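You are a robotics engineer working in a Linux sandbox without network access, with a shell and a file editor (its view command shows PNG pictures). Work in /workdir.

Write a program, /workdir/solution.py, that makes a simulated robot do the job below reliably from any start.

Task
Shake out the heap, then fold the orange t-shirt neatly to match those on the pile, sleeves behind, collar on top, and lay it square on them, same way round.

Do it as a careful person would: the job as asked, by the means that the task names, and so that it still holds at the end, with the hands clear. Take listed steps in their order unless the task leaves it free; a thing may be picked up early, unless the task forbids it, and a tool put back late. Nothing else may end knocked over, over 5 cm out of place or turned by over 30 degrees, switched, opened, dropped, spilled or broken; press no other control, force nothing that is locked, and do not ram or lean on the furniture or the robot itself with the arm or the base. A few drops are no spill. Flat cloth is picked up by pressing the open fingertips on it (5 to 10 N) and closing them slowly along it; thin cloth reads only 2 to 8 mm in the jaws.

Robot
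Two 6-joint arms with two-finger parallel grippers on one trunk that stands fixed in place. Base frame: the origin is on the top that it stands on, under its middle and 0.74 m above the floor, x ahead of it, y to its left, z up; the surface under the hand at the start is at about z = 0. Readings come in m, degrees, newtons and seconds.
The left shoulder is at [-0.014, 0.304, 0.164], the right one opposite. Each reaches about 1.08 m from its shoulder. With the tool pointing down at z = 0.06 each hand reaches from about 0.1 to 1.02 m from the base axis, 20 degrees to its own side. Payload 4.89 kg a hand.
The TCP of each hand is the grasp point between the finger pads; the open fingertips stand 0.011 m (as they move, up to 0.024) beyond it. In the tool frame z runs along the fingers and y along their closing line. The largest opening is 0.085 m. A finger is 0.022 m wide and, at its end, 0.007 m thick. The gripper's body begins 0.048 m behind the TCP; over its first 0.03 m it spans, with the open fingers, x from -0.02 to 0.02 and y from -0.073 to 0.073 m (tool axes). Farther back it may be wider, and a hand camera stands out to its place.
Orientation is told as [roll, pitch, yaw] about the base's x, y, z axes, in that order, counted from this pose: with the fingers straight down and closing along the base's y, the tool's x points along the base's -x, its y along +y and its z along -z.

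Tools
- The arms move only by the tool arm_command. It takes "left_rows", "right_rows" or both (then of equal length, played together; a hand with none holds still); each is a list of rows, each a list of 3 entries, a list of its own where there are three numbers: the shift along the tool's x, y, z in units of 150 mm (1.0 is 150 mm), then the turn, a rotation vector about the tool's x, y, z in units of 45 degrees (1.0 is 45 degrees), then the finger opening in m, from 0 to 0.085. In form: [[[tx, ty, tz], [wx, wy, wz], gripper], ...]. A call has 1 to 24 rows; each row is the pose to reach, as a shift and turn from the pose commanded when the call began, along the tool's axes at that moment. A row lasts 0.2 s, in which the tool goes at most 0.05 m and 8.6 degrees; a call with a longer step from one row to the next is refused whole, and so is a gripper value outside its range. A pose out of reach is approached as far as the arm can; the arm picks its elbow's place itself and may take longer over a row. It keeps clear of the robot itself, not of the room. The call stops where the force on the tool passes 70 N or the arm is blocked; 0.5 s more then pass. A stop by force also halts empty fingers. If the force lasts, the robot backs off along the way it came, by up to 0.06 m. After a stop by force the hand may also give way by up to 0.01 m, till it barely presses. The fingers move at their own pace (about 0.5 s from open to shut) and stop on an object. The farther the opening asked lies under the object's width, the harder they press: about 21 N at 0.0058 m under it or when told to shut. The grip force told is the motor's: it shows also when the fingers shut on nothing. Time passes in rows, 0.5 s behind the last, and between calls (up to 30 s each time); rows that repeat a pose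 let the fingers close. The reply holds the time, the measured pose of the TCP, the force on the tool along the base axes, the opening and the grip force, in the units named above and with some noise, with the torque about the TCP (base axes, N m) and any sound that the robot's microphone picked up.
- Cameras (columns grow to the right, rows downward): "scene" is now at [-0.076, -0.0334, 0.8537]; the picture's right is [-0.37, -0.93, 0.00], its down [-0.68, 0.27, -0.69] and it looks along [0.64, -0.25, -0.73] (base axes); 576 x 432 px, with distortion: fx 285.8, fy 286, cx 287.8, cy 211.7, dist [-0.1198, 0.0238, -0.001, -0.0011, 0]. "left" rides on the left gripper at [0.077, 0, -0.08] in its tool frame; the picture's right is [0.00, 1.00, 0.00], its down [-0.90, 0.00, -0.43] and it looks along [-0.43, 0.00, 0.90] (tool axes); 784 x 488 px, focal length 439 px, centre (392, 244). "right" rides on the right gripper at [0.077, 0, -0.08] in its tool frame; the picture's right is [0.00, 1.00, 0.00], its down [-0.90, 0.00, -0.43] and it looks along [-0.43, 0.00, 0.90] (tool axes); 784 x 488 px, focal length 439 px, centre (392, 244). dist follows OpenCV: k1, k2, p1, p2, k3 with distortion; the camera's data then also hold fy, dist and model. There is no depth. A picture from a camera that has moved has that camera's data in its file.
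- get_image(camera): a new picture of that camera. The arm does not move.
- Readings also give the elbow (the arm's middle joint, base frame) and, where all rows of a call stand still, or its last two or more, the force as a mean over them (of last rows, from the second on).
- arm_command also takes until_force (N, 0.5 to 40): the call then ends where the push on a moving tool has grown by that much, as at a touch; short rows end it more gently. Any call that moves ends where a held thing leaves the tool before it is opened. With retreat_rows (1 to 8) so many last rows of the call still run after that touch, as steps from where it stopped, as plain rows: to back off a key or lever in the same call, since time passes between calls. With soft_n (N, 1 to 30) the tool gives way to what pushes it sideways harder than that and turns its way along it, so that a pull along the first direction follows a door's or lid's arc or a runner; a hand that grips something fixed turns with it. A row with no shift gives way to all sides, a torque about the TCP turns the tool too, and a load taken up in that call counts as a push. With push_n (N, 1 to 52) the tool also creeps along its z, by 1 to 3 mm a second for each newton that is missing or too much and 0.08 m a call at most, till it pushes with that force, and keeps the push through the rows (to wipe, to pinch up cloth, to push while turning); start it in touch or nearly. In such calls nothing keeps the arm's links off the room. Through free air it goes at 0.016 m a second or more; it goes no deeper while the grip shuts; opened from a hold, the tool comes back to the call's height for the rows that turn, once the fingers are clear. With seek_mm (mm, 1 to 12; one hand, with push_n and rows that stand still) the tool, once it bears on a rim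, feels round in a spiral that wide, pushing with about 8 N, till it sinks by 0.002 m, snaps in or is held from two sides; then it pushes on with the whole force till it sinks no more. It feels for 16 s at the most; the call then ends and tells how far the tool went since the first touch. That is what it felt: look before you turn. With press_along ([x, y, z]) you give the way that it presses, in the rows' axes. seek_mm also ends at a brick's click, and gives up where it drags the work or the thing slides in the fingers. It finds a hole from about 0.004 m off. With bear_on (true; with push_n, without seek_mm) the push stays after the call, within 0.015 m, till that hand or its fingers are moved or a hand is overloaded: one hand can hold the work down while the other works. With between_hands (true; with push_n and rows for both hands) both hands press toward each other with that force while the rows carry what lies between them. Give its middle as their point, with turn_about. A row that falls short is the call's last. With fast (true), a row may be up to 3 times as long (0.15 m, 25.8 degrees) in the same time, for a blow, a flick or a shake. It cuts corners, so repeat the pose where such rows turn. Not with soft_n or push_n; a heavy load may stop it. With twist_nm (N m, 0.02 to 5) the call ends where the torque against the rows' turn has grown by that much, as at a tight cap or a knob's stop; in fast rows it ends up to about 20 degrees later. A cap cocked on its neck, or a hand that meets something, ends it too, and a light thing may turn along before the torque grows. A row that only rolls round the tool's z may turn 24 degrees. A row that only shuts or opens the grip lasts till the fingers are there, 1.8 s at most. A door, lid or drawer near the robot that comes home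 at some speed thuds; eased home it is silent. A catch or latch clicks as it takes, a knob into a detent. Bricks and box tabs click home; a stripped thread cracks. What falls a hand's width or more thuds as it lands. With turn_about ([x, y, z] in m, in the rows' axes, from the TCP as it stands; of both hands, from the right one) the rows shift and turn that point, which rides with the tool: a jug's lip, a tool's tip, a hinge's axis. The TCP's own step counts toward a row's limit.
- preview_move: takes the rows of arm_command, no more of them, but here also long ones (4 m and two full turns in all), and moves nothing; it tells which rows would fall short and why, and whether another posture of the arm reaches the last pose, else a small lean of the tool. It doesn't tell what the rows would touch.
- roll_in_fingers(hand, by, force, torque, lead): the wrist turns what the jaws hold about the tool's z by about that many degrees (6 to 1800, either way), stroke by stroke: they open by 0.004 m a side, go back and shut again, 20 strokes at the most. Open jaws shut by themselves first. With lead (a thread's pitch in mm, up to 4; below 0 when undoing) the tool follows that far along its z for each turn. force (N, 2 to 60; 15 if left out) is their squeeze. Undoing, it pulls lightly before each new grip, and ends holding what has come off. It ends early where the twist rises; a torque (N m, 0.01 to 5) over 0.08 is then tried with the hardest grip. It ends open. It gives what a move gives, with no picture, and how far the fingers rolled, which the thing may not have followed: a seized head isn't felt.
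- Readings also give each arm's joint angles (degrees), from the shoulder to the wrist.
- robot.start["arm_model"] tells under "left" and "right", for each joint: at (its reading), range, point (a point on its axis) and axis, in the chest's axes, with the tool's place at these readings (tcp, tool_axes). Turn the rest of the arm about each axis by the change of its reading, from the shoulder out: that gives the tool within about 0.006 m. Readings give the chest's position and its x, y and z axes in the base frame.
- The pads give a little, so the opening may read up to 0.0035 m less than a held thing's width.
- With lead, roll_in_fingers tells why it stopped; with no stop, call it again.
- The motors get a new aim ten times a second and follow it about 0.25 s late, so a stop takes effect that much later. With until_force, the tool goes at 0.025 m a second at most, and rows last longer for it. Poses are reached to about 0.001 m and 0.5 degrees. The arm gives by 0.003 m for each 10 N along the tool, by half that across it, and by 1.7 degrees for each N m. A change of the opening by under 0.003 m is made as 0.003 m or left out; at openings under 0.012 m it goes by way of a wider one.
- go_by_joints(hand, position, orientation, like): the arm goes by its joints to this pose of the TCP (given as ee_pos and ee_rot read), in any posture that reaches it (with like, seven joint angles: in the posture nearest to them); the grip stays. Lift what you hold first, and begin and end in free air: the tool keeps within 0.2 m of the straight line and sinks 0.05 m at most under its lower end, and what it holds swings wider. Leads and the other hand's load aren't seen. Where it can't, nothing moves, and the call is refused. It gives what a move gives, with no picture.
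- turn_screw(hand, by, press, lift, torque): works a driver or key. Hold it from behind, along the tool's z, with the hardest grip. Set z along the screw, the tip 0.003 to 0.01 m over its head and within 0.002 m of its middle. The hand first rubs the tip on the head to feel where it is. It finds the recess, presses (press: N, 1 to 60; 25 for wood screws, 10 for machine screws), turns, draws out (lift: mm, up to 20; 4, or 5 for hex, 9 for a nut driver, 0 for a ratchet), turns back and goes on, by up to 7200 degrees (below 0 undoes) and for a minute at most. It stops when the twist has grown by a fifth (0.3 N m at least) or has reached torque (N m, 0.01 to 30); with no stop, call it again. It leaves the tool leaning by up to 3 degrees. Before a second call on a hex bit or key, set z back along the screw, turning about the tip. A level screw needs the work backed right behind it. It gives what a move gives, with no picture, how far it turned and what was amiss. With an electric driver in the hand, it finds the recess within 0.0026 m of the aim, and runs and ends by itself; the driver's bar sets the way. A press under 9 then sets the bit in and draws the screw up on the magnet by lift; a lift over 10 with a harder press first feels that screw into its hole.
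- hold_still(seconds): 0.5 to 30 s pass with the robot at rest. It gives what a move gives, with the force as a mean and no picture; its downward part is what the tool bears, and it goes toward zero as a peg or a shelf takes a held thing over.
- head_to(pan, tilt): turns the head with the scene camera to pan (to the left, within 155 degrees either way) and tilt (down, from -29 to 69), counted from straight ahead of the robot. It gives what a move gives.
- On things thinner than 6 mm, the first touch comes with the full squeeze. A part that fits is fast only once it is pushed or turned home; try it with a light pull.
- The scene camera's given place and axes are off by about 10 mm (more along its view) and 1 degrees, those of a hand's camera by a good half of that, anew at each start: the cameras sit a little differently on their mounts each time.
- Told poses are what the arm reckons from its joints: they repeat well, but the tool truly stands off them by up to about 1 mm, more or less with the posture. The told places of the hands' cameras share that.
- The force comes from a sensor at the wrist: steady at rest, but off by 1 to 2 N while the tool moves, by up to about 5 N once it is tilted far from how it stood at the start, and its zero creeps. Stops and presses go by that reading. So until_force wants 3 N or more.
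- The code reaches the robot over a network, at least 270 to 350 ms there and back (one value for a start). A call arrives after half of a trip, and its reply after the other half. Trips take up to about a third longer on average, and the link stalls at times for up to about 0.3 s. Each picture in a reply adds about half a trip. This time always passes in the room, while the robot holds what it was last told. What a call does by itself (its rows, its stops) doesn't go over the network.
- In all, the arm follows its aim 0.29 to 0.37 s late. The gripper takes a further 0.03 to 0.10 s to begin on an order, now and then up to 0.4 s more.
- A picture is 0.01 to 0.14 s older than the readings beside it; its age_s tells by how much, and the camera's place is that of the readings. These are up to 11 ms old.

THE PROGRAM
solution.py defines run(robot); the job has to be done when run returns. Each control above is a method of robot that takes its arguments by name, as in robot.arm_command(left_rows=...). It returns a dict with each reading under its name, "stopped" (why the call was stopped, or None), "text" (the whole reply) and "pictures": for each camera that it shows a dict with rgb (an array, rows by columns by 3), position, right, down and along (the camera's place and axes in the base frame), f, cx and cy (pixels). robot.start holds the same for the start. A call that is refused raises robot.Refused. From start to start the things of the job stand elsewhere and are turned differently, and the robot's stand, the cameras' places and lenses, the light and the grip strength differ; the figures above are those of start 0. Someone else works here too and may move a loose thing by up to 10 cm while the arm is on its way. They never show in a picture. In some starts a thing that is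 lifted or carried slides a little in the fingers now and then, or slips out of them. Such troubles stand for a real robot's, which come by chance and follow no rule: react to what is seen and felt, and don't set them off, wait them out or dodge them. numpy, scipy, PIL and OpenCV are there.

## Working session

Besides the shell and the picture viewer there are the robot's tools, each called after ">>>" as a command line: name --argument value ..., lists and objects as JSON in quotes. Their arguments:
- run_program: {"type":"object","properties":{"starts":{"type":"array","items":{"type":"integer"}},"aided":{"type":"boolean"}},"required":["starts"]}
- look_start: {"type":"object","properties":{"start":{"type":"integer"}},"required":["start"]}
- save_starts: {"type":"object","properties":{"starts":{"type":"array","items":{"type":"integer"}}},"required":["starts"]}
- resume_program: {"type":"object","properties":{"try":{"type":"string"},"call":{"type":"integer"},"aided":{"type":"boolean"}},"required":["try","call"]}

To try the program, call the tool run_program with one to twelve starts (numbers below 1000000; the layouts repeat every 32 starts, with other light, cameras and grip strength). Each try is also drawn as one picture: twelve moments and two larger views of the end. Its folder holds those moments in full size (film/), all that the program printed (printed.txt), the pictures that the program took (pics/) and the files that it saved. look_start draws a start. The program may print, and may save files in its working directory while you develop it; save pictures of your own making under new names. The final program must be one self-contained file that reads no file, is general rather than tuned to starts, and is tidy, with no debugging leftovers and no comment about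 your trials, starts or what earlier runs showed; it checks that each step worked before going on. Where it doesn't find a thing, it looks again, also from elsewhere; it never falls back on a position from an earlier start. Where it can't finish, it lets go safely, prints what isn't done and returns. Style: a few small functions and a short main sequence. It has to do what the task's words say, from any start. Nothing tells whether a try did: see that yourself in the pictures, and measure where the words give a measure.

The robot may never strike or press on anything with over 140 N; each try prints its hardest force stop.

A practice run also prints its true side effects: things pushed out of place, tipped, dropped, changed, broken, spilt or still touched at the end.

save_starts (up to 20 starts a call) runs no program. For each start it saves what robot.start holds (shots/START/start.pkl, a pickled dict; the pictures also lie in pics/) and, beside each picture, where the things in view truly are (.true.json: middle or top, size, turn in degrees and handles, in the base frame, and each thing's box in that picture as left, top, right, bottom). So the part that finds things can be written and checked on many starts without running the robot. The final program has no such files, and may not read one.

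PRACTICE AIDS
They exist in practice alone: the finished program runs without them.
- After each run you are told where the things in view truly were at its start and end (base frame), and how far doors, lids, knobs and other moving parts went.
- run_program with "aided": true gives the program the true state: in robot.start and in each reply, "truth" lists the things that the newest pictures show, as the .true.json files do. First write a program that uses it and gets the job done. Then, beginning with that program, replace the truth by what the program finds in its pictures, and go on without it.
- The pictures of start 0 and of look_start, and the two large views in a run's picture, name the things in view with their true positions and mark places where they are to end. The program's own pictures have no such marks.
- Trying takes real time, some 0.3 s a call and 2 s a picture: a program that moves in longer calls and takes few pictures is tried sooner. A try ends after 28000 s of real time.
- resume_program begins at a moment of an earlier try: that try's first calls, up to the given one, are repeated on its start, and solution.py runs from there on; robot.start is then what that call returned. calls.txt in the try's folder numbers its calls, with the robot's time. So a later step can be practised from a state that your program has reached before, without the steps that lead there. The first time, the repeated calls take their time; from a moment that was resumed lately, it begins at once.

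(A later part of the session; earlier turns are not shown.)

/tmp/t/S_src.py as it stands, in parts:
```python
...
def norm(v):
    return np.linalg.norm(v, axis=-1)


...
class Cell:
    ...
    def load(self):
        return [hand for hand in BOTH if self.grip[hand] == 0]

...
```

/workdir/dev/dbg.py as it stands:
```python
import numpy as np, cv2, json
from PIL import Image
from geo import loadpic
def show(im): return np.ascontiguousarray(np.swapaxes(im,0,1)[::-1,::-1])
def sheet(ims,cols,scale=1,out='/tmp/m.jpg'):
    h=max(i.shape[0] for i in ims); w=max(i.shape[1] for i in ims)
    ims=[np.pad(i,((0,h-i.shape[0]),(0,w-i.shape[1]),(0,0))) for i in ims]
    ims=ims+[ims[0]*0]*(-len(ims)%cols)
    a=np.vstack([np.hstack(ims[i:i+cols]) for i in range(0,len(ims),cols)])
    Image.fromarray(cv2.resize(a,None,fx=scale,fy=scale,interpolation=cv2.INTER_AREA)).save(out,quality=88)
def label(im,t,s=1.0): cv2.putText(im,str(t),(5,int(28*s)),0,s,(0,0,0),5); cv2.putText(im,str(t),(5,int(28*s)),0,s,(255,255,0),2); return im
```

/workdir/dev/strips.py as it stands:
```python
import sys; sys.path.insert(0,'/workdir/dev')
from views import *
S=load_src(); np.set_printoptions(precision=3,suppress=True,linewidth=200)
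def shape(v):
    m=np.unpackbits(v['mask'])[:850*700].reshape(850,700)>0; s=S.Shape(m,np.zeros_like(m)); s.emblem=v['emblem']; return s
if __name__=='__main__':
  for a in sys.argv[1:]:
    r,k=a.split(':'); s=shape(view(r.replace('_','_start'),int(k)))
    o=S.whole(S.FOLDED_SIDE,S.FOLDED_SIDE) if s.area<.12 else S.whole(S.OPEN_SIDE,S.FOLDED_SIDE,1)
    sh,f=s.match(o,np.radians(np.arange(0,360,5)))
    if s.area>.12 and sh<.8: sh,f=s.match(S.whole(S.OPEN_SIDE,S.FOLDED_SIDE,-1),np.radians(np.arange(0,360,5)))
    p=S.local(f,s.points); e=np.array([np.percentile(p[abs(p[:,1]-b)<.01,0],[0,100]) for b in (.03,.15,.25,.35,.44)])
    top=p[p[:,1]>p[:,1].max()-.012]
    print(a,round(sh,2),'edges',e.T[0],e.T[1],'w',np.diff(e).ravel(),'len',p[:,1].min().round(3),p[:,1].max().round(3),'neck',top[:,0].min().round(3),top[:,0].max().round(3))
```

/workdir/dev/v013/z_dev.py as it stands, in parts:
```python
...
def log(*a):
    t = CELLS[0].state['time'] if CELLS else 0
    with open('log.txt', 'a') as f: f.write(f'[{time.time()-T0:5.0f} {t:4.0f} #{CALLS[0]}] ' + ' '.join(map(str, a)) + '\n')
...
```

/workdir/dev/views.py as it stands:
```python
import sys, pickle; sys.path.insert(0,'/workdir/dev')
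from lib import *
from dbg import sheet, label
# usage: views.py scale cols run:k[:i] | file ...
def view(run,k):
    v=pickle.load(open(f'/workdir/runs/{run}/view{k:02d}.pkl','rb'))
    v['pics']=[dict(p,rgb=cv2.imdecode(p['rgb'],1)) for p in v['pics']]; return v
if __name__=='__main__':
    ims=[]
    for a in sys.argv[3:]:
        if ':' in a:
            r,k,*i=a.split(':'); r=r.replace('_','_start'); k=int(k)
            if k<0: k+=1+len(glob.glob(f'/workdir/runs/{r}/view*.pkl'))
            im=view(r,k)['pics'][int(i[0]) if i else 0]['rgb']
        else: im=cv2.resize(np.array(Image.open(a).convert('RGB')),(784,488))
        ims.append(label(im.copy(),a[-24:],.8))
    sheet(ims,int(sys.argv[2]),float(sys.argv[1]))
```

```bash
cd /workdir; cat > dev/moves.sh <<'E'
for d in runs/$1_start*; do echo "== ${d##*start}: $(grep -E '>> |!! |time cap' $d/log.txt | grep -v '!! plan\|!! pinch' | sed -E 's/^\[ *([0-9]+) +[0-9]+ #[0-9]+\] (>> )?//; s/spread_by_//g; s/ the arms cannot make that move/(cramped)/; s/turn_over/A/; s/fold_side/B/; s/fold_across/C/; s/lay_on_pile/D/' | tr '\n' ',' )  $(tail -1 $d/log.txt | cut -c1-20)"; done
E
sh dev/moves.sh 014; python3 dev/finals.py 014 | tee /tmp/fin.txt; python3 dev/crop.py .9 5 $(tail -1 /tmp/fin.txt); python3 dev/foldpos.py 014
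```

```text
== 320: A,B,C,D,check_stack,  [ 1579  236 #78] end
== 330: A,B,C,D,check_stack,!! check_stack the shirt does not lie square on the pile,let_go,dangle,dangle,ends,side,shoulders,side,shoulders,A,B,C,D,check_stack,!! check_stack the shirt does not lie square on the pile,let_go,dangle,dangle,ends,shoulders,side,shoulders,side,shoulders,A,B,C,D,check_stack,  [ 6833 1417 #452] en
== 336: dangle,dangle,ends,side,side,shoulders,side,side,shoulders,dangle,ends,shoulders,side,side,shoulders,side,A,B,C,D,check_stack,  [ 5732 1177 #331] en
== 344: dangle,dangle,ends,dangle,ends,side,shoulders,side,A,B,C,D,check_stack,  [ 3807  615 #191] en
== 346: dangle,dangle,ends,!! ends(cramped),dangle,ends,dangle,ends,side,!! side(cramped),dangle,ends,shoulders,side,shoulders,A,B,C,D,check_stack,  [ 4276  846 #237] en
== 350: dangle,dangle,ends,side,A,B,C,D,check_stack,  [ 2597  398 #124] en
== 361: A,B,C,D,check_stack,  [ 1884  237 #80] end
== 367: A,B,C,D,check_stack,  [ 1784  224 #73] end
== 369: dangle,dangle,dangle,ends,dangle,ends,side,shoulders,!! shoulders(cramped),side,!! side(cramped),ends,shoulders,side,shoulders,A,B,C,D,check_stack,  [ 4788  854 #249] en
== 372: dangle,dangle,ends,shoulders,side,shoulders,A,B,C,D,check_stack,  [ 3080  485 #156] en
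== 379: dangle,dangle,dangle,dangle,ends,dangle,ends,side,side,shoulders,A,B,C,D,check_stack,  [ 4065  707 #223] en
== 383: dangle,dangle,ends,shoulders,side,shoulders,A,B,C,D,check_stack,  [ 3123  509 #162] en
014_start320 7 pile [0.205 0.225] med [0.117 0.109 0.109 0.118] out [0.007 0.011 0.01  0.011] emb [-0.004  0.047] turn 1.0 fill 0.97
014_start330 7 pile [0.205 0.225] med [0.104 0.113 0.118 0.121] out [0.005 0.024 0.012 0.002] emb [-0.01   0.022] turn 0.0 fill 0.95
014_start330 21 pile [0.204 0.225] med [0.108 0.099 0.114 0.122] out [0.015 0.006 0.009 0.002] emb [-0.002  0.039] turn -2.0 fill 0.98
014_start330 36 pile [0.204 0.225] med [0.106 0.108 0.11  0.117] out [0.013 0.008 0.008 0.007] emb [0.003 0.046] turn -1.0 fill 0.96
014_start336 23 pile [0.205 0.225] med [0.101 0.117 0.108 0.12 ] out [0.005 0.008 0.007 0.01 ] emb [0.005 0.057] turn 3.0 fill 0.97
014_start344 15 pile [0.204 0.224] med [0.111 0.107 0.115 0.107] out [0.009 0.011 0.009 0.017] emb [-0.002  0.047] turn 1.0 fill 0.95
014_start346 18 pile [0.204 0.226] med [0.116 0.104 0.118 0.123] out [0.008 0.009 0.011 0.004] emb [0.004 0.032] turn 1.0 fill 0.96
014_start350 11 pile [0.204 0.225] med [0.121 0.097 0.107 0.13 ] out [0.001 0.009 0.009 0.007] emb [0.002 0.046] turn 1.0 fill 0.97
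014_start361 7 pile [0.203 0.225] med [0.11  0.114 0.118 0.12 ] out [0.004 0.013 0.008 0.003] emb [-0.005  0.029] turn 0.0 fill 0.96
014_start367 7 pile [0.205 0.226] med [0.109 0.105 0.128 0.118] out [0.003 0.006 0.011 0.001] emb [-0.006  0.018] turn 0.0 fill 1.0
014_start369 18 pile [0.205 0.226] med [0.112 0.105 0.112 0.13 ] out [0.011 0.002 0.011 0.002] emb [-0.007  0.038] turn -2.0 fill 0.97
014_start372 13 pile [0.205 0.226] med [0.112 0.106 0.119 0.123] out [0.009 0.005 0.01  0.002] emb [0.009 0.035] turn 0.0 fill 0.97
014_start379 17 pile [0.204 0.224] med [0.109 0.096 0.109 0.114] out [0.008 0.008 0.007 0.008] emb [-0.009  0.043] turn 1.0 fill 0.97
014_start383 13 pile [0.204 0.225] med [0.114 0.113 0.108 0.115] out [0.009 0.002 0.008 0.012] emb [-0.003  0.053] turn -3.0 fill 0.97
014_320:7:.056 014_330:7:.056 014_330:21:.056 014_330:36:.056 014_336:23:.056 014_344:15:.056 014_346:18:.056 014_350:11:.056 014_361:7:.056 014_367:7:.056 014_369:18:.056 014_372:13:.056 014_379:17:.056 014_383:13:.056
014_start320 1 half [0.278 0.284 0.285] neck 0.001 A [0.102 0.106 0.105 0.1   0.101] B [0.103 0.106 0.103 0.1   0.099] | A [0.123 0.118 0.11 ] B [0.119 0.109 0.101] emb [-0.004  0.047]
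014_start330 1 half [0.284 0.284 0.283] neck -0.001 A [0.106 0.104 0.103 0.1   0.101] B [0.105 0.105 0.106 0.102 0.102] | A [0.109 0.104 0.101] B [0.122 0.124 0.107] emb [-0.01   0.022]
014_start330 -1 half [0.291 0.286 0.283] neck 0.005 A [0.104 0.101 0.103 0.106 0.11 ] B [0.101 0.103 0.1   0.096 0.09 ] | A [0.104 0.099 0.1  ] B [0.123 0.11  0.102] emb [0.002 0.039]
014_start330 -1 half [0.285 0.281 0.28 ] neck 0.004 A [0.109 0.104 0.106 0.109 0.112] B [0.103 0.106 0.105 0.1   0.098] | A [0.115 0.109 0.101] B [0.12  0.108 0.098] emb [-0.003  0.046]
014_start336 1 half [0.277 0.276 0.278] neck 0.006 A [0.112 0.105 0.106 0.109 0.111] B [0.105 0.105 0.1   0.098 0.098] | A [0.103 0.1   0.102] B [0.125 0.12  0.109] emb [0.005 0.057]
014_start344 -1 half [0.272 0.272 0.277] neck -0.001 A [0.111 0.104 0.104 0.103 0.102] B [0.105 0.107 0.105 0.104 0.1  ] | A [0.119 0.109 0.101] B [0.12  0.111 0.106] emb [0.002 0.047]
014_start346 -1 half [0.282 0.28  0.276] neck -0.002 A [0.102 0.104 0.103 0.1   0.102] B [0.07  0.1   0.105 0.106 0.104] | A [0.112 0.104 0.095] B [0.115 0.12  0.109] emb [-0.004  0.032]
014_start350 -1 half [0.279 0.272 0.266] neck 0.002 A [0.121 0.111 0.106 0.106 0.108] B [0.104 0.104 0.104 0.103 0.097] | A [0.103 0.096 0.094] B [0.121 0.122 0.115] emb [-0.002  0.046]
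014_start361 1 half [0.285 0.293 0.287] neck 0.015 A [0.098 0.102 0.107 0.117 0.116] B [0.101 0.103 0.097 0.086 0.082] | A [0.114 0.11  0.105] B [0.127 0.115 0.105] emb [-0.005  0.029]
014_start367 -1 half [0.276 0.278 0.282] neck 0.012 A [0.1   0.099 0.107 0.114 0.113] B [0.1   0.102 0.095 0.085 0.082] | A [0.111 0.105 0.1  ] B [0.112 0.11  0.107] emb [0.006 0.018]
014_start369 -1 half [0.279 0.282 0.279] neck 0.007 A [0.106 0.104 0.101 0.107 0.112] B [0.105 0.103 0.101 0.094 0.091] | A [0.105 0.107 0.099] B [0.117 0.112 0.105] emb [0.007 0.038]
014_start372 -1 half [0.273 0.266 0.263] neck -0.002 A [0.115 0.105 0.098 0.097 0.104] B [0.1   0.105 0.106 0.104 0.1  ] | A [0.111 0.107 0.1  ] B [0.12  0.113 0.107] emb [-0.009  0.035]
014_start379 -1 half [0.287 0.283 0.283] neck 0.01 A [0.103 0.098 0.104 0.11  0.112] B [0.097 0.1   0.098 0.092 0.089] | A [0.104 0.096 0.093] B [0.115 0.109 0.099] emb [0.009 0.043]
014_start383 1 half [0.279 0.283 0.282] neck 0.007 A [0.103 0.101 0.105 0.109 0.111] B [0.1   0.103 0.099 0.094 0.091] | A [0.122 0.114 0.109] B [0.115 0.114 0.108] emb [-0.003  0.053]
[ 0.279  0.281  0.281  0.005  0.105  0.104  0.105  0.106  0.11   0.102  0.104  0.102  0.099  0.097  0.111  0.106  0.1    0.12   0.113  0.107 -0.002  0.041]
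```

View /tmp/m.jpg

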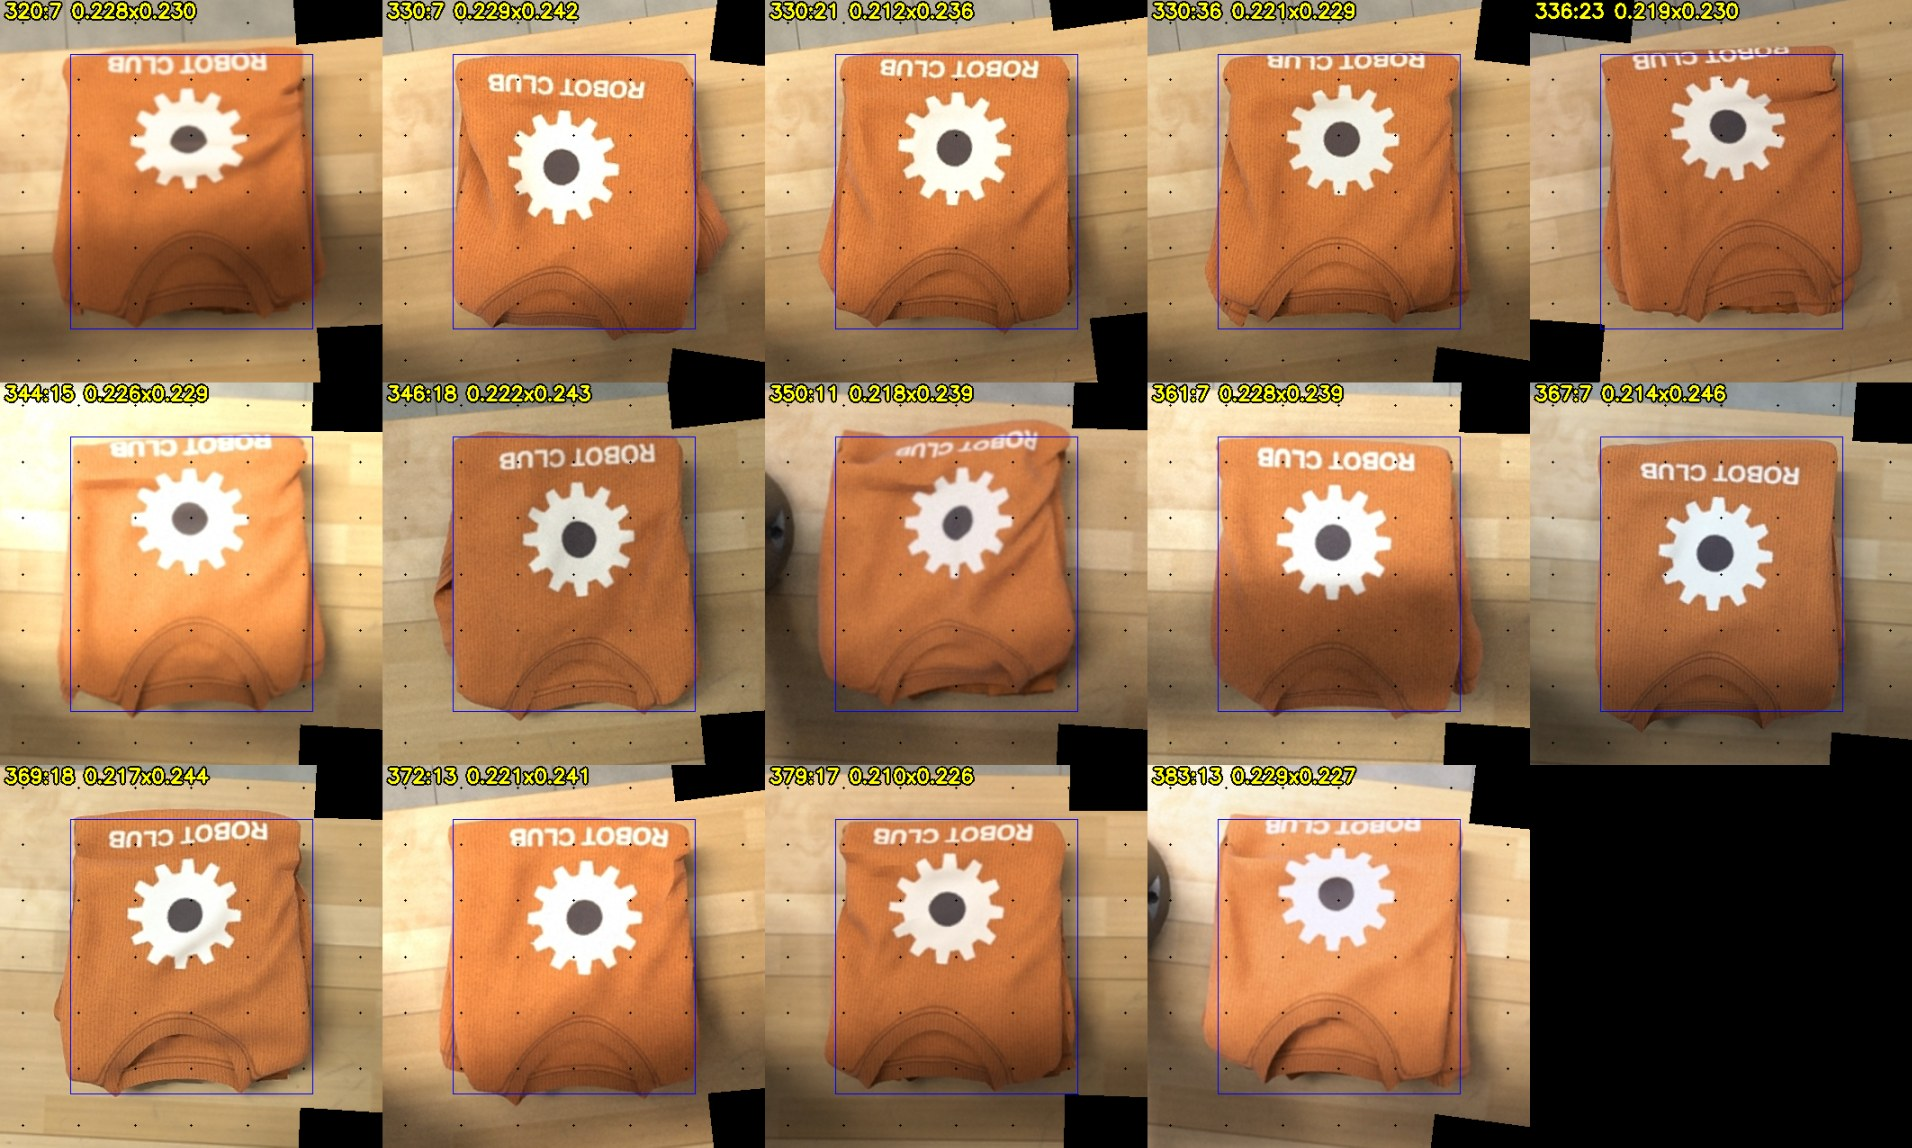

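```bash
cd /workdir; cp -r dev/v dev/v014; cat > /tmp/t/h1.py <<'E'
import sys,re; sys.path.insert(0,'/workdir/dev')
from strips import *
for f in sorted(glob.glob('runs/010_*/log.txt')):
    run=f.split('/')[1]; last=''; out=[]
    for l in open(f):
        if '>> ' in l: last=l.split('>> ')[1].strip()
        m=re.search(r'picture (\d+) (look|down)',l)
        if m and last in('fold_across','lay_on_pile'):
            v=pickle.load(open(f'runs/{run}/view{int(m[1]):02d}.pkl','rb')); t=v['truth']; t=t['things'] if isinstance(t,dict) else t or []
            for x in t:
                if 'own_corners' in x: q=np.array(x['own_corners']); out.append(f"{last[:6]}{m[1]} hem {S.norm(q[0]-q[1]):.3f} cuffs {S.norm(q[2]-q[3]):.3f}")
    print(run,*out,sep=' | ')
E
python3 /tmp/t/h1.py; for k in 320 330 336 344 346 350 361 367 369 372 379 383; do awk '/>> fold_across/{p="C"} />> lay_on_pile/{p="D"} />> check_stack/{p=""} p&&/shut/{printf "%s:%s/%s ",p,$(NF-3),$NF}' runs/014_start$k/log.txt; echo; done; python3 dev/crop.py .75 5 014_320:6 014_330:6 014_330:20 014_330:35 014_336:22 014_344:14 014_346:17 014_350:10 014_361:6 014_367:6 014_369:17 014_372:12 014_379:16 014_383:12
```

```text
010_start100 | fold_a4 hem 0.057 cuffs 0.074 | lay_on5 hem 0.055 cuffs 0.057 | lay_on6 hem 0.055 cuffs 0.057 | lay_on7 hem 0.107 cuffs 0.013
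010_start101 | fold_a4 hem 0.077 cuffs 0.086 | lay_on5 hem 0.077 cuffs 0.088 | lay_on6 hem 0.077 cuffs 0.088 | lay_on7 hem 0.111 cuffs 0.086
010_start103 | fold_a4 hem 0.058 cuffs 0.057 | lay_on5 hem 0.086 cuffs 0.059 | lay_on6 hem 0.086 cuffs 0.059 | lay_on7 hem 0.148 cuffs 0.043
010_start104 | fold_a4 hem 0.075 cuffs 0.082 | lay_on5 hem 0.073 cuffs 0.064 | lay_on6 hem 0.073 cuffs 0.064 | lay_on7 hem 0.119 cuffs 0.065
010_start105 | fold_a5 hem 0.082 cuffs 0.070 | lay_on6 hem 0.092 cuffs 0.070 | lay_on7 hem 0.092 cuffs 0.070
010_start106 | fold_a4 hem 0.071 cuffs 0.059 | lay_on5 hem 0.062 cuffs 0.059 | lay_on6 hem 0.062 cuffs 0.059 | lay_on7 hem 0.072 cuffs 0.005
010_start110 | fold_a4 hem 0.049 cuffs 0.079 | lay_on5 hem 0.045 cuffs 0.065 | lay_on6 hem 0.045 cuffs 0.065 | lay_on7 hem 0.093 cuffs 0.006
010_start111 | fold_a4 hem 0.057 cuffs 0.088 | lay_on5 hem 0.078 cuffs 0.088 | lay_on6 hem 0.078 cuffs 0.088 | lay_on7 hem 0.136 cuffs 0.074
010_start96 | fold_a4 hem 0.060 cuffs 0.073 | lay_on5 hem 0.053 cuffs 0.018 | lay_on6 hem 0.053 cuffs 0.018 | lay_on7 hem 0.061 cuffs 0.080
010_start97
010_start98 | fold_a4 hem 0.078 cuffs 0.096 | lay_on5 hem 0.077 cuffs 0.075 | lay_on6 hem 0.077 cuffs 0.075 | lay_on7 hem 0.129 cuffs 0.034
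010_start99 | fold_a4 hem 0.074 cuffs 0.063 | lay_on5 hem 0.081 cuffs 0.066 | lay_on6 hem 0.081 cuffs 0.066 | lay_on7 hem 0.114 cuffs 0.051
C:w0.004/w0.0032 D:w0.0072/w0.0076 
C:w0.0028/w0.0024 C:10/w0.0028 D:w0.0063/w0.0021 D:10/w0.0066 C:w0.0028/w0.0032 D:w0.0073/w0.0063 C:w0.0024/w0.0038 C:10/w0.0046 D:w0.0066/w0.0077 
C:w0.0025/w0.0025 C:w0.0032/w0.0032 D:w0.0055/w0.0087 
C:w0.002/w0.0024 C:w0.0036/w0.0069 D:w0.0069/w0.0084 
C:w0.0032/w0.004 D:w0.0076/w0.0071 
C:w0.0043/w0.004 D:w0.0076/w0.0076 
C:w0.0016/w0.0021 C:w0.0023/w0.0029 C:10/w0.0052 D:w0.0068/w0.006 
C:w0.0027/w0.002 C:10/w0.0037 D:w0.0065/w0.0065 
C:w0.0028/w0.0032 D:w0.0063/w0.0028 D:10/w0.0049 
C:w0.0044/w0.0022 C:10/w0.0037 D:w0.0081/w0.007 
C:w0.002/w0.0024 C:w0.0036/w0.006 D:w0.006/w0.0056 
C:w0.0023/w0.0019 C:w0.0049/w0.0046 D:w0.0072/w0.0061 
```

View /tmp/m.jpg

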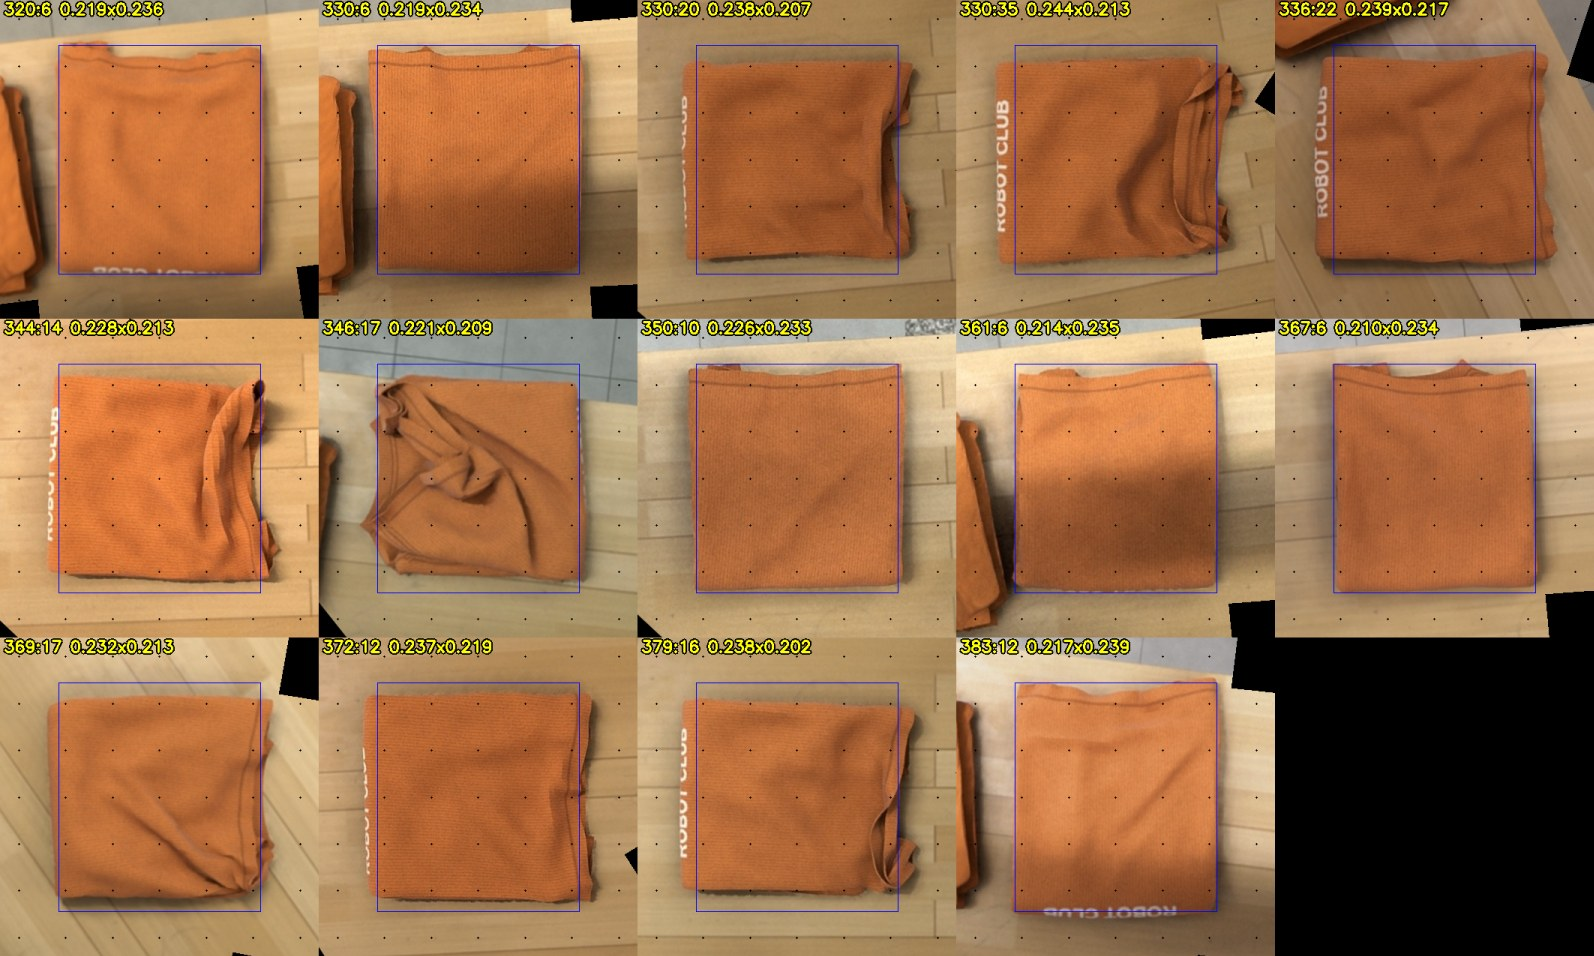

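```bash
cd /workdir; wc -l dev/v/*.py; cat build.sh; cat dev/v/d_task.py; cat dev/v/y_var.py
```

```text
  261 dev/v/a_see.py
  257 dev/v/b_arm.py
  245 dev/v/c_cell.py
  330 dev/v/d_task.py
    8 dev/v/y_var.py
   97 dev/v/z_dev.py
 1198 total
#!/bin/sh
cd /workdir/dev/v; cat a_see.py b_arm.py c_cell.py d_task.py y_var.py z_dev.py > /workdir/solution.py


# ---------------------------------------------------------------- hanging the shirt up and laying it down

LIFT, HANG = STEPS + 1, 4 * STEPS + 1
LOOSE, STRICT = 1, 5


def line_frame(a, b):
    """The frame between two grips, with b on its right."""
    return np.array([*(a + b) / 2, heading(b - a) + np.pi / 2])


def hang_tracks(start, span, ends, end_span, height, way=1):
    """Tracks that lift cloth from the start frame till it hangs and draw it down onto the table, to the end frames."""
    ends = ends + [0, 0, np.pi * (way < 0)]
    hang = ends - way * (height + 0.03) * unit(ends[:, 2]) @ np.eye(2, 3)
    start = np.broadcast_to(start, ends.shape)
    frames = np.stack([start, between(start, hang, 0.2), between(start, hang, 0.6), hang, between(hang, ends), ends], 1)
    keys = zip([span] * 3 + [end_span] * 3, [0.002, 0.35 * height, 0.85 * height, height, height / 2, 0.014], [0, 0, 0, 0, 10, 20])
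    return track(frames, [[(sign * width / 2, 0, z, 0, way * lean) for sign in ((-1, 1) if span else (0,))] for width, z, lean in keys])


def pinch_track(frames, a, b):
    a, b = np.array(a), np.array(b)
    return track(frames[:, None], [[(*a, 0.002, 0, 0), (*b, 0.002, 0, 0)]], np.degrees(heading(b - a)) - 90)


def is_heap(cell, shirt):
    return bool(shirt.area < 0.034 and cell.dropped_at is None or cell.room.ground(shirt.centre))


def dangle(cell, shirt, misses):
    """Lifts the shirt by one place, shakes it, and draws it out on the table so that its lowest part lies last."""
    compact = is_heap(cell, shirt)
    places = [shirt.inset(shirt.centre, 0.03)]
    if not compact:
        end = shirt.hull[norm(shirt.hull[:, None] - (shirt.centre if cell.dropped_at is None else cell.dropped_at)).min(1).argmax()]
        places = [shirt.inset(tip, 0.012) for tip in (end, shirt.hull[norm(shirt.hull - end).argmax()])] + places
    starts = [np.append(spot, heading(shirt.centre - spot) + np.pi / 2) for spot in np.roll(places, -misses, axis=0)]
    rope = [(-0.07, 0.02), (0.07, 0.02), (-0.09, -0.3), (0.09, -0.3), (-0.06, -0.55), (0.06, -0.55)]
    goals, costs = cell.room.choose(rope, lambda frames: [hang_tracks(starts[0], 0, frames, 0, 0.64), pinch_track(frames, (0, 0), (0, -0.5))], LOOSE)
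    tracks = np.vstack([hang_tracks(start, 0, goals, 0, 0.64) for start in starts])
    tracks[:, 0, 0, 2] += cell.room.ground(tracks[:, 0, 0, :2])
    _, path = cell.room.plan(tracks, LOOSE, np.concatenate([costs + dislike for dislike in (0, 5, 12)[:len(starts)]]))
    if not (compact and take_from_top(cell, path)):
        cell.pinch(path, RIGHT)
    cell.follow(path[LIFT + compact:HANG])
    cell.shake(0.12)
    cell.follow(path[HANG:])
    cell.release(RIGHT)


def take_from_top(cell, path):
    """Grips a heap no deeper than it takes to get hold of it."""
    cell.aim(path, RIGHT)
    for stance in divided(path[1:STEPS], 0.025, 90)[1:]:
        cell.grip[RIGHT] = 0.04
        cell.follow([stance])
        cell.fingers(RIGHT, 0)
        if cell.holds(1):
            return True
        cell.fingers(RIGHT, 0.04)
    return False


def spread(cell, grips, reach, height, footprint, then, dislikes, askew=LOOSE):
    """Takes the shirt by two places, stretches and shakes it, and draws it down flat, as it lay or turned over."""
    start, span = line_frame(*grips), norm(grips[1] - grips[0])
    options = []
    for way, dislike in zip((1, -1), dislikes):
        def tracks(frames):
            return [hang_tracks(start, span, frames, max(reach, span), height, way), pinch_track(frames, *mirror(then, way))]
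        goals, costs = cell.room.choose(mirror(footprint, way), tracks, askew)
        options.append((tracks(goals)[0], costs + dislike))
    tracks, costs = map(np.concatenate, zip(*options))
    _, path = cell.room.plan(tracks, askew, costs)
    slack = apart(path[STEPS:HANG], span * np.maximum(1 - path[STEPS:HANG, 0, 2:3], 0.92))
    rise = cell.room.ease(slack, freedom(slack, 0.06), BOTH)[0]
    cell.pinch(path)
    cell.follow(rise[1:])
    path = cell.stretch(path[HANG - 1:], max(reach, span))
    cell.follow(path[:1])
    cell.shake(0.1)
    cell.follow(path[1:])
    cell.release()


def grips_at(shirt, tips):
    """Grips near two tips, ordered so that the cloth lies behind their frame, and whether that kept their order."""
    order = 1 if local(line_frame(*tips), shirt.centre)[1] < 0 else -1
    return np.array([shirt.inset(tip, 0.012) for tip in tips])[::order], order


def spread_by_ends(cell, shirt):
    footprint = [(-0.29, 0), (0.29, 0), (-0.22, -0.2), (0.22, -0.2), (-0.12, -0.35), (0.12, -0.35)]
    spread(cell, grips_at(shirt, shirt.ends())[0], 0.58, 0.42, footprint, [(-0.13, -0.3), (0.13, -0.3)], (0, 0))


def spread_by_shoulders(cell, shirt, frame):
    """Lets the shirt hang as from a hanger, so that its front and back fall into line, and lays it down with its print up."""
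    grips = grips_at(shirt, place(frame, SHOULDER_GRIPS))[0]
    footprint = [(-0.21, 0), (0.21, 0), (-0.06, 0.04), (0.06, 0.04), (-0.185, -0.45), (0.185, -0.45)]
    face_up = (norm(local(frame, shirt.white) - EMBLEM) < 0.07).sum() > 10
    then = FOLD_GRIPS - [FOLD, SHOULDER_GRIPS[0, 1]]
    spread(cell, grips, norm(grips[1] - grips[0]) + 0.01, 0.47, footprint, then, (0, 12) if face_up else (12, 0), STRICT)


def spread_by_side(cell, shirt):
    """Takes a cuff and the hem's corner below it, and lays the shirt down with its print up."""
    grips, side = grips_at(shirt, shirt.side()[0])
    held = line_frame(CUFF, HEM)
    footprint = mirror(local(held, [(0.28, 0.38), (0.182, 0), (0.058, 0.498), (-0.14, 0.465), (-0.182, 0.3), (-0.182, 0)]), side)
    then = mirror(local(held, FOLD_GRIPS), side)
    spread(cell, grips, norm(CUFF - HEM) + 0.03, 0.5, footprint, then, (0, 12) if len(shirt.white) > 30 else (12, 0))


def fold_lines(shirt):
    """For each side the grips at the shoulder and at the hem, if the shirt lies open with its print up."""
    if shirt.emblem is None or shirt.area < 0.155:
        return []
    frame = shirt.match(whole(BODY, BODY), within=0.02)[1]
    top_share, top = shirt.refine(whole(SHOULDER, SHOULDER), frame, 0.008)
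    hem_share, hem = shirt.refine(whole(WAIST, WAIST), frame)
    askew = abs(local(hem, place(top, [NAPE])[0]) - NAPE) > [0.02, 0.026]
    if min(top_share, hem_share) < 0.9 or askew.any() or norm(local(top, shirt.emblem) - EMBLEM) > 0.02:
        return []
    return [(side, place([top, hem], mirror(FOLD_GRIPS, side)[:, None])[:, 0]) for side in (-1, 1)]


def find_shoulders(shirt):
    """The shirt's frame if its collar and both shoulders lie flat."""
    fits = [shirt.match(whole(np.vstack([SHOULDER, SLEEVE]), SHOULDER, side), within=0.006) for side in (-1, 1)]
    body_share, frame = shirt.match(whole(BODY, BODY), within=0.02)
    top_share, top = shirt.refine(whole(SHOULDER, SHOULDER), frame, 0.008)
    share, frame = max(fits + [(top_share * min(body_share, 0.75), top)], key=lambda fit: fit[0])
    return frame if share > 0.62 and (shirt.depth(place(frame, SHOULDER_GRIPS)) > 0).all() else None


def useful_moves(shirt, done):
    """The moves that would open the shirt further, best first, given those done since it lay in a heap."""
    moves, last = [], done[-1] if done else None
    if len(done) >= 7 and dangle not in done[-7:]:
        return moves
    if shirt.area > 0.07:
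        frame = find_shoulders(shirt)
        moves += [(spread_by_shoulders, frame)] * (frame is not None)
        moves += [(spread_by_side,)] * bool(shirt.side()[1] < (3.4 if shirt.area > 0.11 else 2.4) and last is not dangle)
        moves.sort(key=lambda move: move[0] is last and shirt.emblem is not None)
    long_enough = norm(np.subtract(*shirt.ends())) > (0.45 if done[-3:] == [dangle] * 3 else 0.485)
    return moves + [(spread_by_ends,)] * bool(long_enough and (last is dangle or shirt.area > 0.13))


def shake_out(cell):
    """Works on the shirt till it lies open, then begins the fold; gives the side that is still open, and the frame."""
    done, failed = [], []
    while cell.moves_left > 0:
        cell.moves_left -= 1
        shirt = cell.look()
        lines, heap = fold_lines(shirt), is_heap(cell, shirt)
        moves = [move for move in [(turn_over, lines)] * bool(lines) + useful_moves(shirt, done) if failed.count(move[0]) < 2]
        for move, *details in moves + [(dangle, failed.count(dangle))]:
            try:
                result = move(cell, shirt, *details)
            except Cramped:
                continue
            except Trouble as trouble:
                print(f"Looking again: {trouble}.")
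                failed.append(move)
                cell.let_go()
                break
            if move is turn_over:
                return result
            done, failed = [] if heap else done + [move], []
            break
    raise Trouble("the shirt does not come to lie open")


# ---------------------------------------------------------------- folding

def side_tracks(frames, side, grips=(CUFF, HEM)):
    arcs = [[(side * (crease + (a - crease) * np.cos(s)), b, 0.014 + 0.85 * (a - crease) * np.sin(s), -side * 40 * max(2 * s / np.pi - 1, 0), 0)
             for (a, b), crease in zip(grips, (FOLD + V["cuff"], FOLD + V["hem"]))] for s in np.radians(np.arange(0, 181, 45))]
    tracks = track(frames[:, None], arcs, 0)
    tracks[:, 0, :, 2] = 0.002
    return tracks


def cross_tracks(frames, grips=((-0.08, 0.02), (0.08, 0.02))):
    arc, crease = [(1, 0.004, 0), (0.6, 0.14, 0), (0, 0.2, 0.3), (-0.6, 0.12, 0.8), (-1, V["end_z"], 1)], V["crease"]
    return track(frames[:, None], [[(a, crease + share * (b - crease), z, 12 * np.sign(a), V["lean"] * tilt) for a, b in grips] for share, z, tilt in arc], V["twist"])


def packet_frames(frames):
    return np.c_[place(frames, [(0, 0.75 * LENGTH)])[:, 0], frames[:, 2]]


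def pile_tracks(frames, pile, size=PACKET):
    half, edge = size[0] / 2 - 0.022, size[1] / 2 - 0.016
    pile = np.broadcast_to(pile, frames.shape)
    keys = [(frames, -edge, 0.008, 0), (frames, 0.05 - edge, 0.13, 0), (between(frames, pile), -0.08, 0.27, 0),
            (pile, -0.155, 0.27, 0), (pile, 0.013, 0.14, 25), (pile, 0.096, PILE_TOP + 0.02, 30)]
    spots = [[(sign * half, along, z, sign * 12, tilt) for sign in (-1, 1)] for _, along, z, tilt in keys]
    return track(np.stack([key[0] for key in keys], 1), spots)


def turn_over(cell, shirt, lines):
    """Lifts the shirt along one fold line and lays it on its front, with that side folded onto its back."""
    options, layouts = [], []
    for side, grips in lines:
        start, span = line_frame(*grips[::side]), norm(grips[1] - grips[0])

        def tracks(frames):
            ends = np.c_[place(frames, [(-side * FOLD, FOLD_GRIPS[:, 1].mean())])[:, 0], frames[:, 2] + side * np.pi / 2]
            return [hang_tracks(start, span, ends, min(span + 0.012, 0.452), 0.42, -1), side_tracks(frames, side)[:, ::2],
                    cross_tracks(frames)[:, ::2], pile_tracks(packet_frames(frames), cell.room.pile)[:, [0, 2, 3, 5]]]
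        goals, costs = cell.room.choose(whole(OPEN_SIDE, FOLDED_SIDE, side), tracks, STRICT)
        options.append((tracks(goals)[0], costs))
        layouts += [(side, goal) for goal in goals]
    tracks, costs = map(np.concatenate, zip(*options))
    number, path = cell.room.plan(tracks, STRICT, costs)
    cell.pinch(path, BOTH, V["open_a"], 0.003)
    cell.follow(path[LIFT:HANG])
    cell.shake(0.04)
    cell.follow(path[HANG:])
    cell.release()
    return layouts[number]


def check(cell, outline, frame, least, complaint):
    share, frame = cell.look().match(outline, frame[2], 0.016)
    if share < least or cell.shirt.emblem is not None:
        raise Trouble(complaint)
    return frame


def carry(cell, tracks, opening, thickness, sweep=0.0):
    """Carries cloth along the tracks with both hands, and brushes on by a share of the way once it is down."""
    _, path = cell.room.plan(tracks, STRICT)
    cell.pinch(path, BOTH, opening, thickness)
    cell.follow(path[LIFT:HANG])
    cell.robot.hold_still(seconds=0.8)
    cell.follow(path[HANG:])
    cell.release(BOTH, sweep * (path[-1] - path[STEPS])[:, :2])


def fold_side(cell, side, frame):
    """Folds the open side onto the back, by its cuff and its corner of the hem."""
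    frame = check(cell, whole(OPEN_SIDE, FOLDED_SIDE, side), frame, 0.75, "the shirt did not come down flat")
    shirt = cell.shirt
    frame = shirt.refine(whole(SHOULDER, FOLDED_SIDE[8:], side), frame, 0.008)[1]
    neck = shirt.refine(whole(SHOULDER, SHOULDER[:14], side), frame, 0.006)[1]
    tips = [shirt.inset(shirt.corner(frame, [side, along]), depth) for along, depth in ((0.1, V["cuff_in"]), (-1, 0.014))]
    grips = mirror(local(frame, np.array(tips)), side)
    if abs(local(frame, place(neck, [NAPE])[0])[0]) > 0.016 or norm(grips - [CUFF, HEM]).max() > 0.04:
        raise Trouble("the first fold is not straight")
    carry(cell, side_tracks(frame[None], side, grips), V["open_b"], 0.0012, 0.085)
    return frame


def fold_across(cell, frame):
    """Folds the hem's end over onto the collar's; gives the packet's frame."""
    frame = check(cell, whole(FOLDED_SIDE, FOLDED_SIDE), frame, 0.8, "the sides are not folded straight")
    spots = local(frame, cell.shirt.points)
    if abs(spots[:, 0]).max() > FOLD + 0.018:
        raise Trouble("a sleeve sticks out")
    sides = np.percentile(spots[abs(spots[:, 1] - 0.04) < 0.015, 0], [1, 99]) + [V["in_a"], -V["in_a"]]
    grips = [(across, spots[abs(spots[:, 0] - across) < 0.005, 1].min() + V["in_b"]) for across in sides]
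    carry(cell, cross_tracks(frame[None], grips), V["w"], 0.0027)
    return packet_frames(frame[None])[0]


def check_packet(shirt, near):
    if shirt is None or shirt.emblem is not None:
        raise Trouble("the hem's half is not on top")
    frame, size = shirt.rectangle(near)
    if abs(size - PACKET).max() > 0.045 or shirt.area < 0.8 * size.prod():
        raise Trouble("the folded shirt is not square")
    return frame, size


def lay_on_pile(cell, frame):
    cell.measure_pile(cell.room.pile[:2])
    cell.shirt = cell.look_down(frame[:2], 0.012)
    frame, size = check_packet(cell.shirt, frame[2])
    carry(cell, pile_tracks(frame[None], cell.room.pile, size), 0.045, 0.004)


def check_stack(cell):
    pile, size = cell.room.pile, cell.room.pile_size
    stack = cell.look_down(pile[:2], PILE_TOP + 0.012)
    if stack is None or stack.emblem is None or (abs(local(pile, stack.emblem) - [0, 0.05]) > [0.022, 0.035]).any():
        raise Trouble("the shirt's front is not in the middle on top")
    spots = local(pile, stack.points)
    for axis, sign in itertools.product((0, 1), (-1, 1)):
        out, along = sign * spots[:, axis], spots[:, 1 - axis]
        edge = np.median([out[abs(along - at) < 0.004].max(initial=0) for at in np.arange(-0.08, 0.081, 0.01)])
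        if edge > size[axis] / 2 + 0.024 or out.max() > max(edge, size[axis] / 2) + 0.015:
            raise Trouble("the shirt does not lie square on the pile")


def insist(step, *args):
    """Does a step, and begins it anew where the shirt was not found under the fingers."""
    for _ in range(3):
        try:
            return step(*args)
        except Moved as trouble:
            print(f"Looking again: {trouble}.")
    return step(*args)


def run(robot):
    cell = Cell(robot)
    try:
        cell.survey()
    except Trouble as trouble:
        return print(f"Nothing is done: {trouble}.")
    while cell.moves_left > 0:
        try:
            side, frame = shake_out(cell)
            frame = insist(fold_side, cell, side, frame)
            frame = insist(fold_across, cell, frame)
            insist(lay_on_pile, cell, frame)
            check_stack(cell)
            return print("The shirt lies folded on the pile.")
        except Trouble as trouble:
            print(f"This attempt failed: {trouble}.")
            cell.moves_left -= 2
            cell.let_go()
    print("Not done: the shirt does not lie neatly folded on the pile.")


import os
try: _n = int(os.getcwd().split('start')[-1].split('_')[0])
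except ValueError: _n = int(os.environ.get('N', 0))
V = dict(twist=90, lean=40, crease=.243, in_a=.022, in_b=.012, w=.04, end_z=.02, cap=6500, open_a=.04, cuff_in=.012, open_b=.028)
V.update([dict(cuff=.009, hem=.01), dict(cuff=.002, hem=.008)][_n // 32 % 2])
SHOULDER_GRIPS = np.array([(-.14, .446), (.14, .446)])
```

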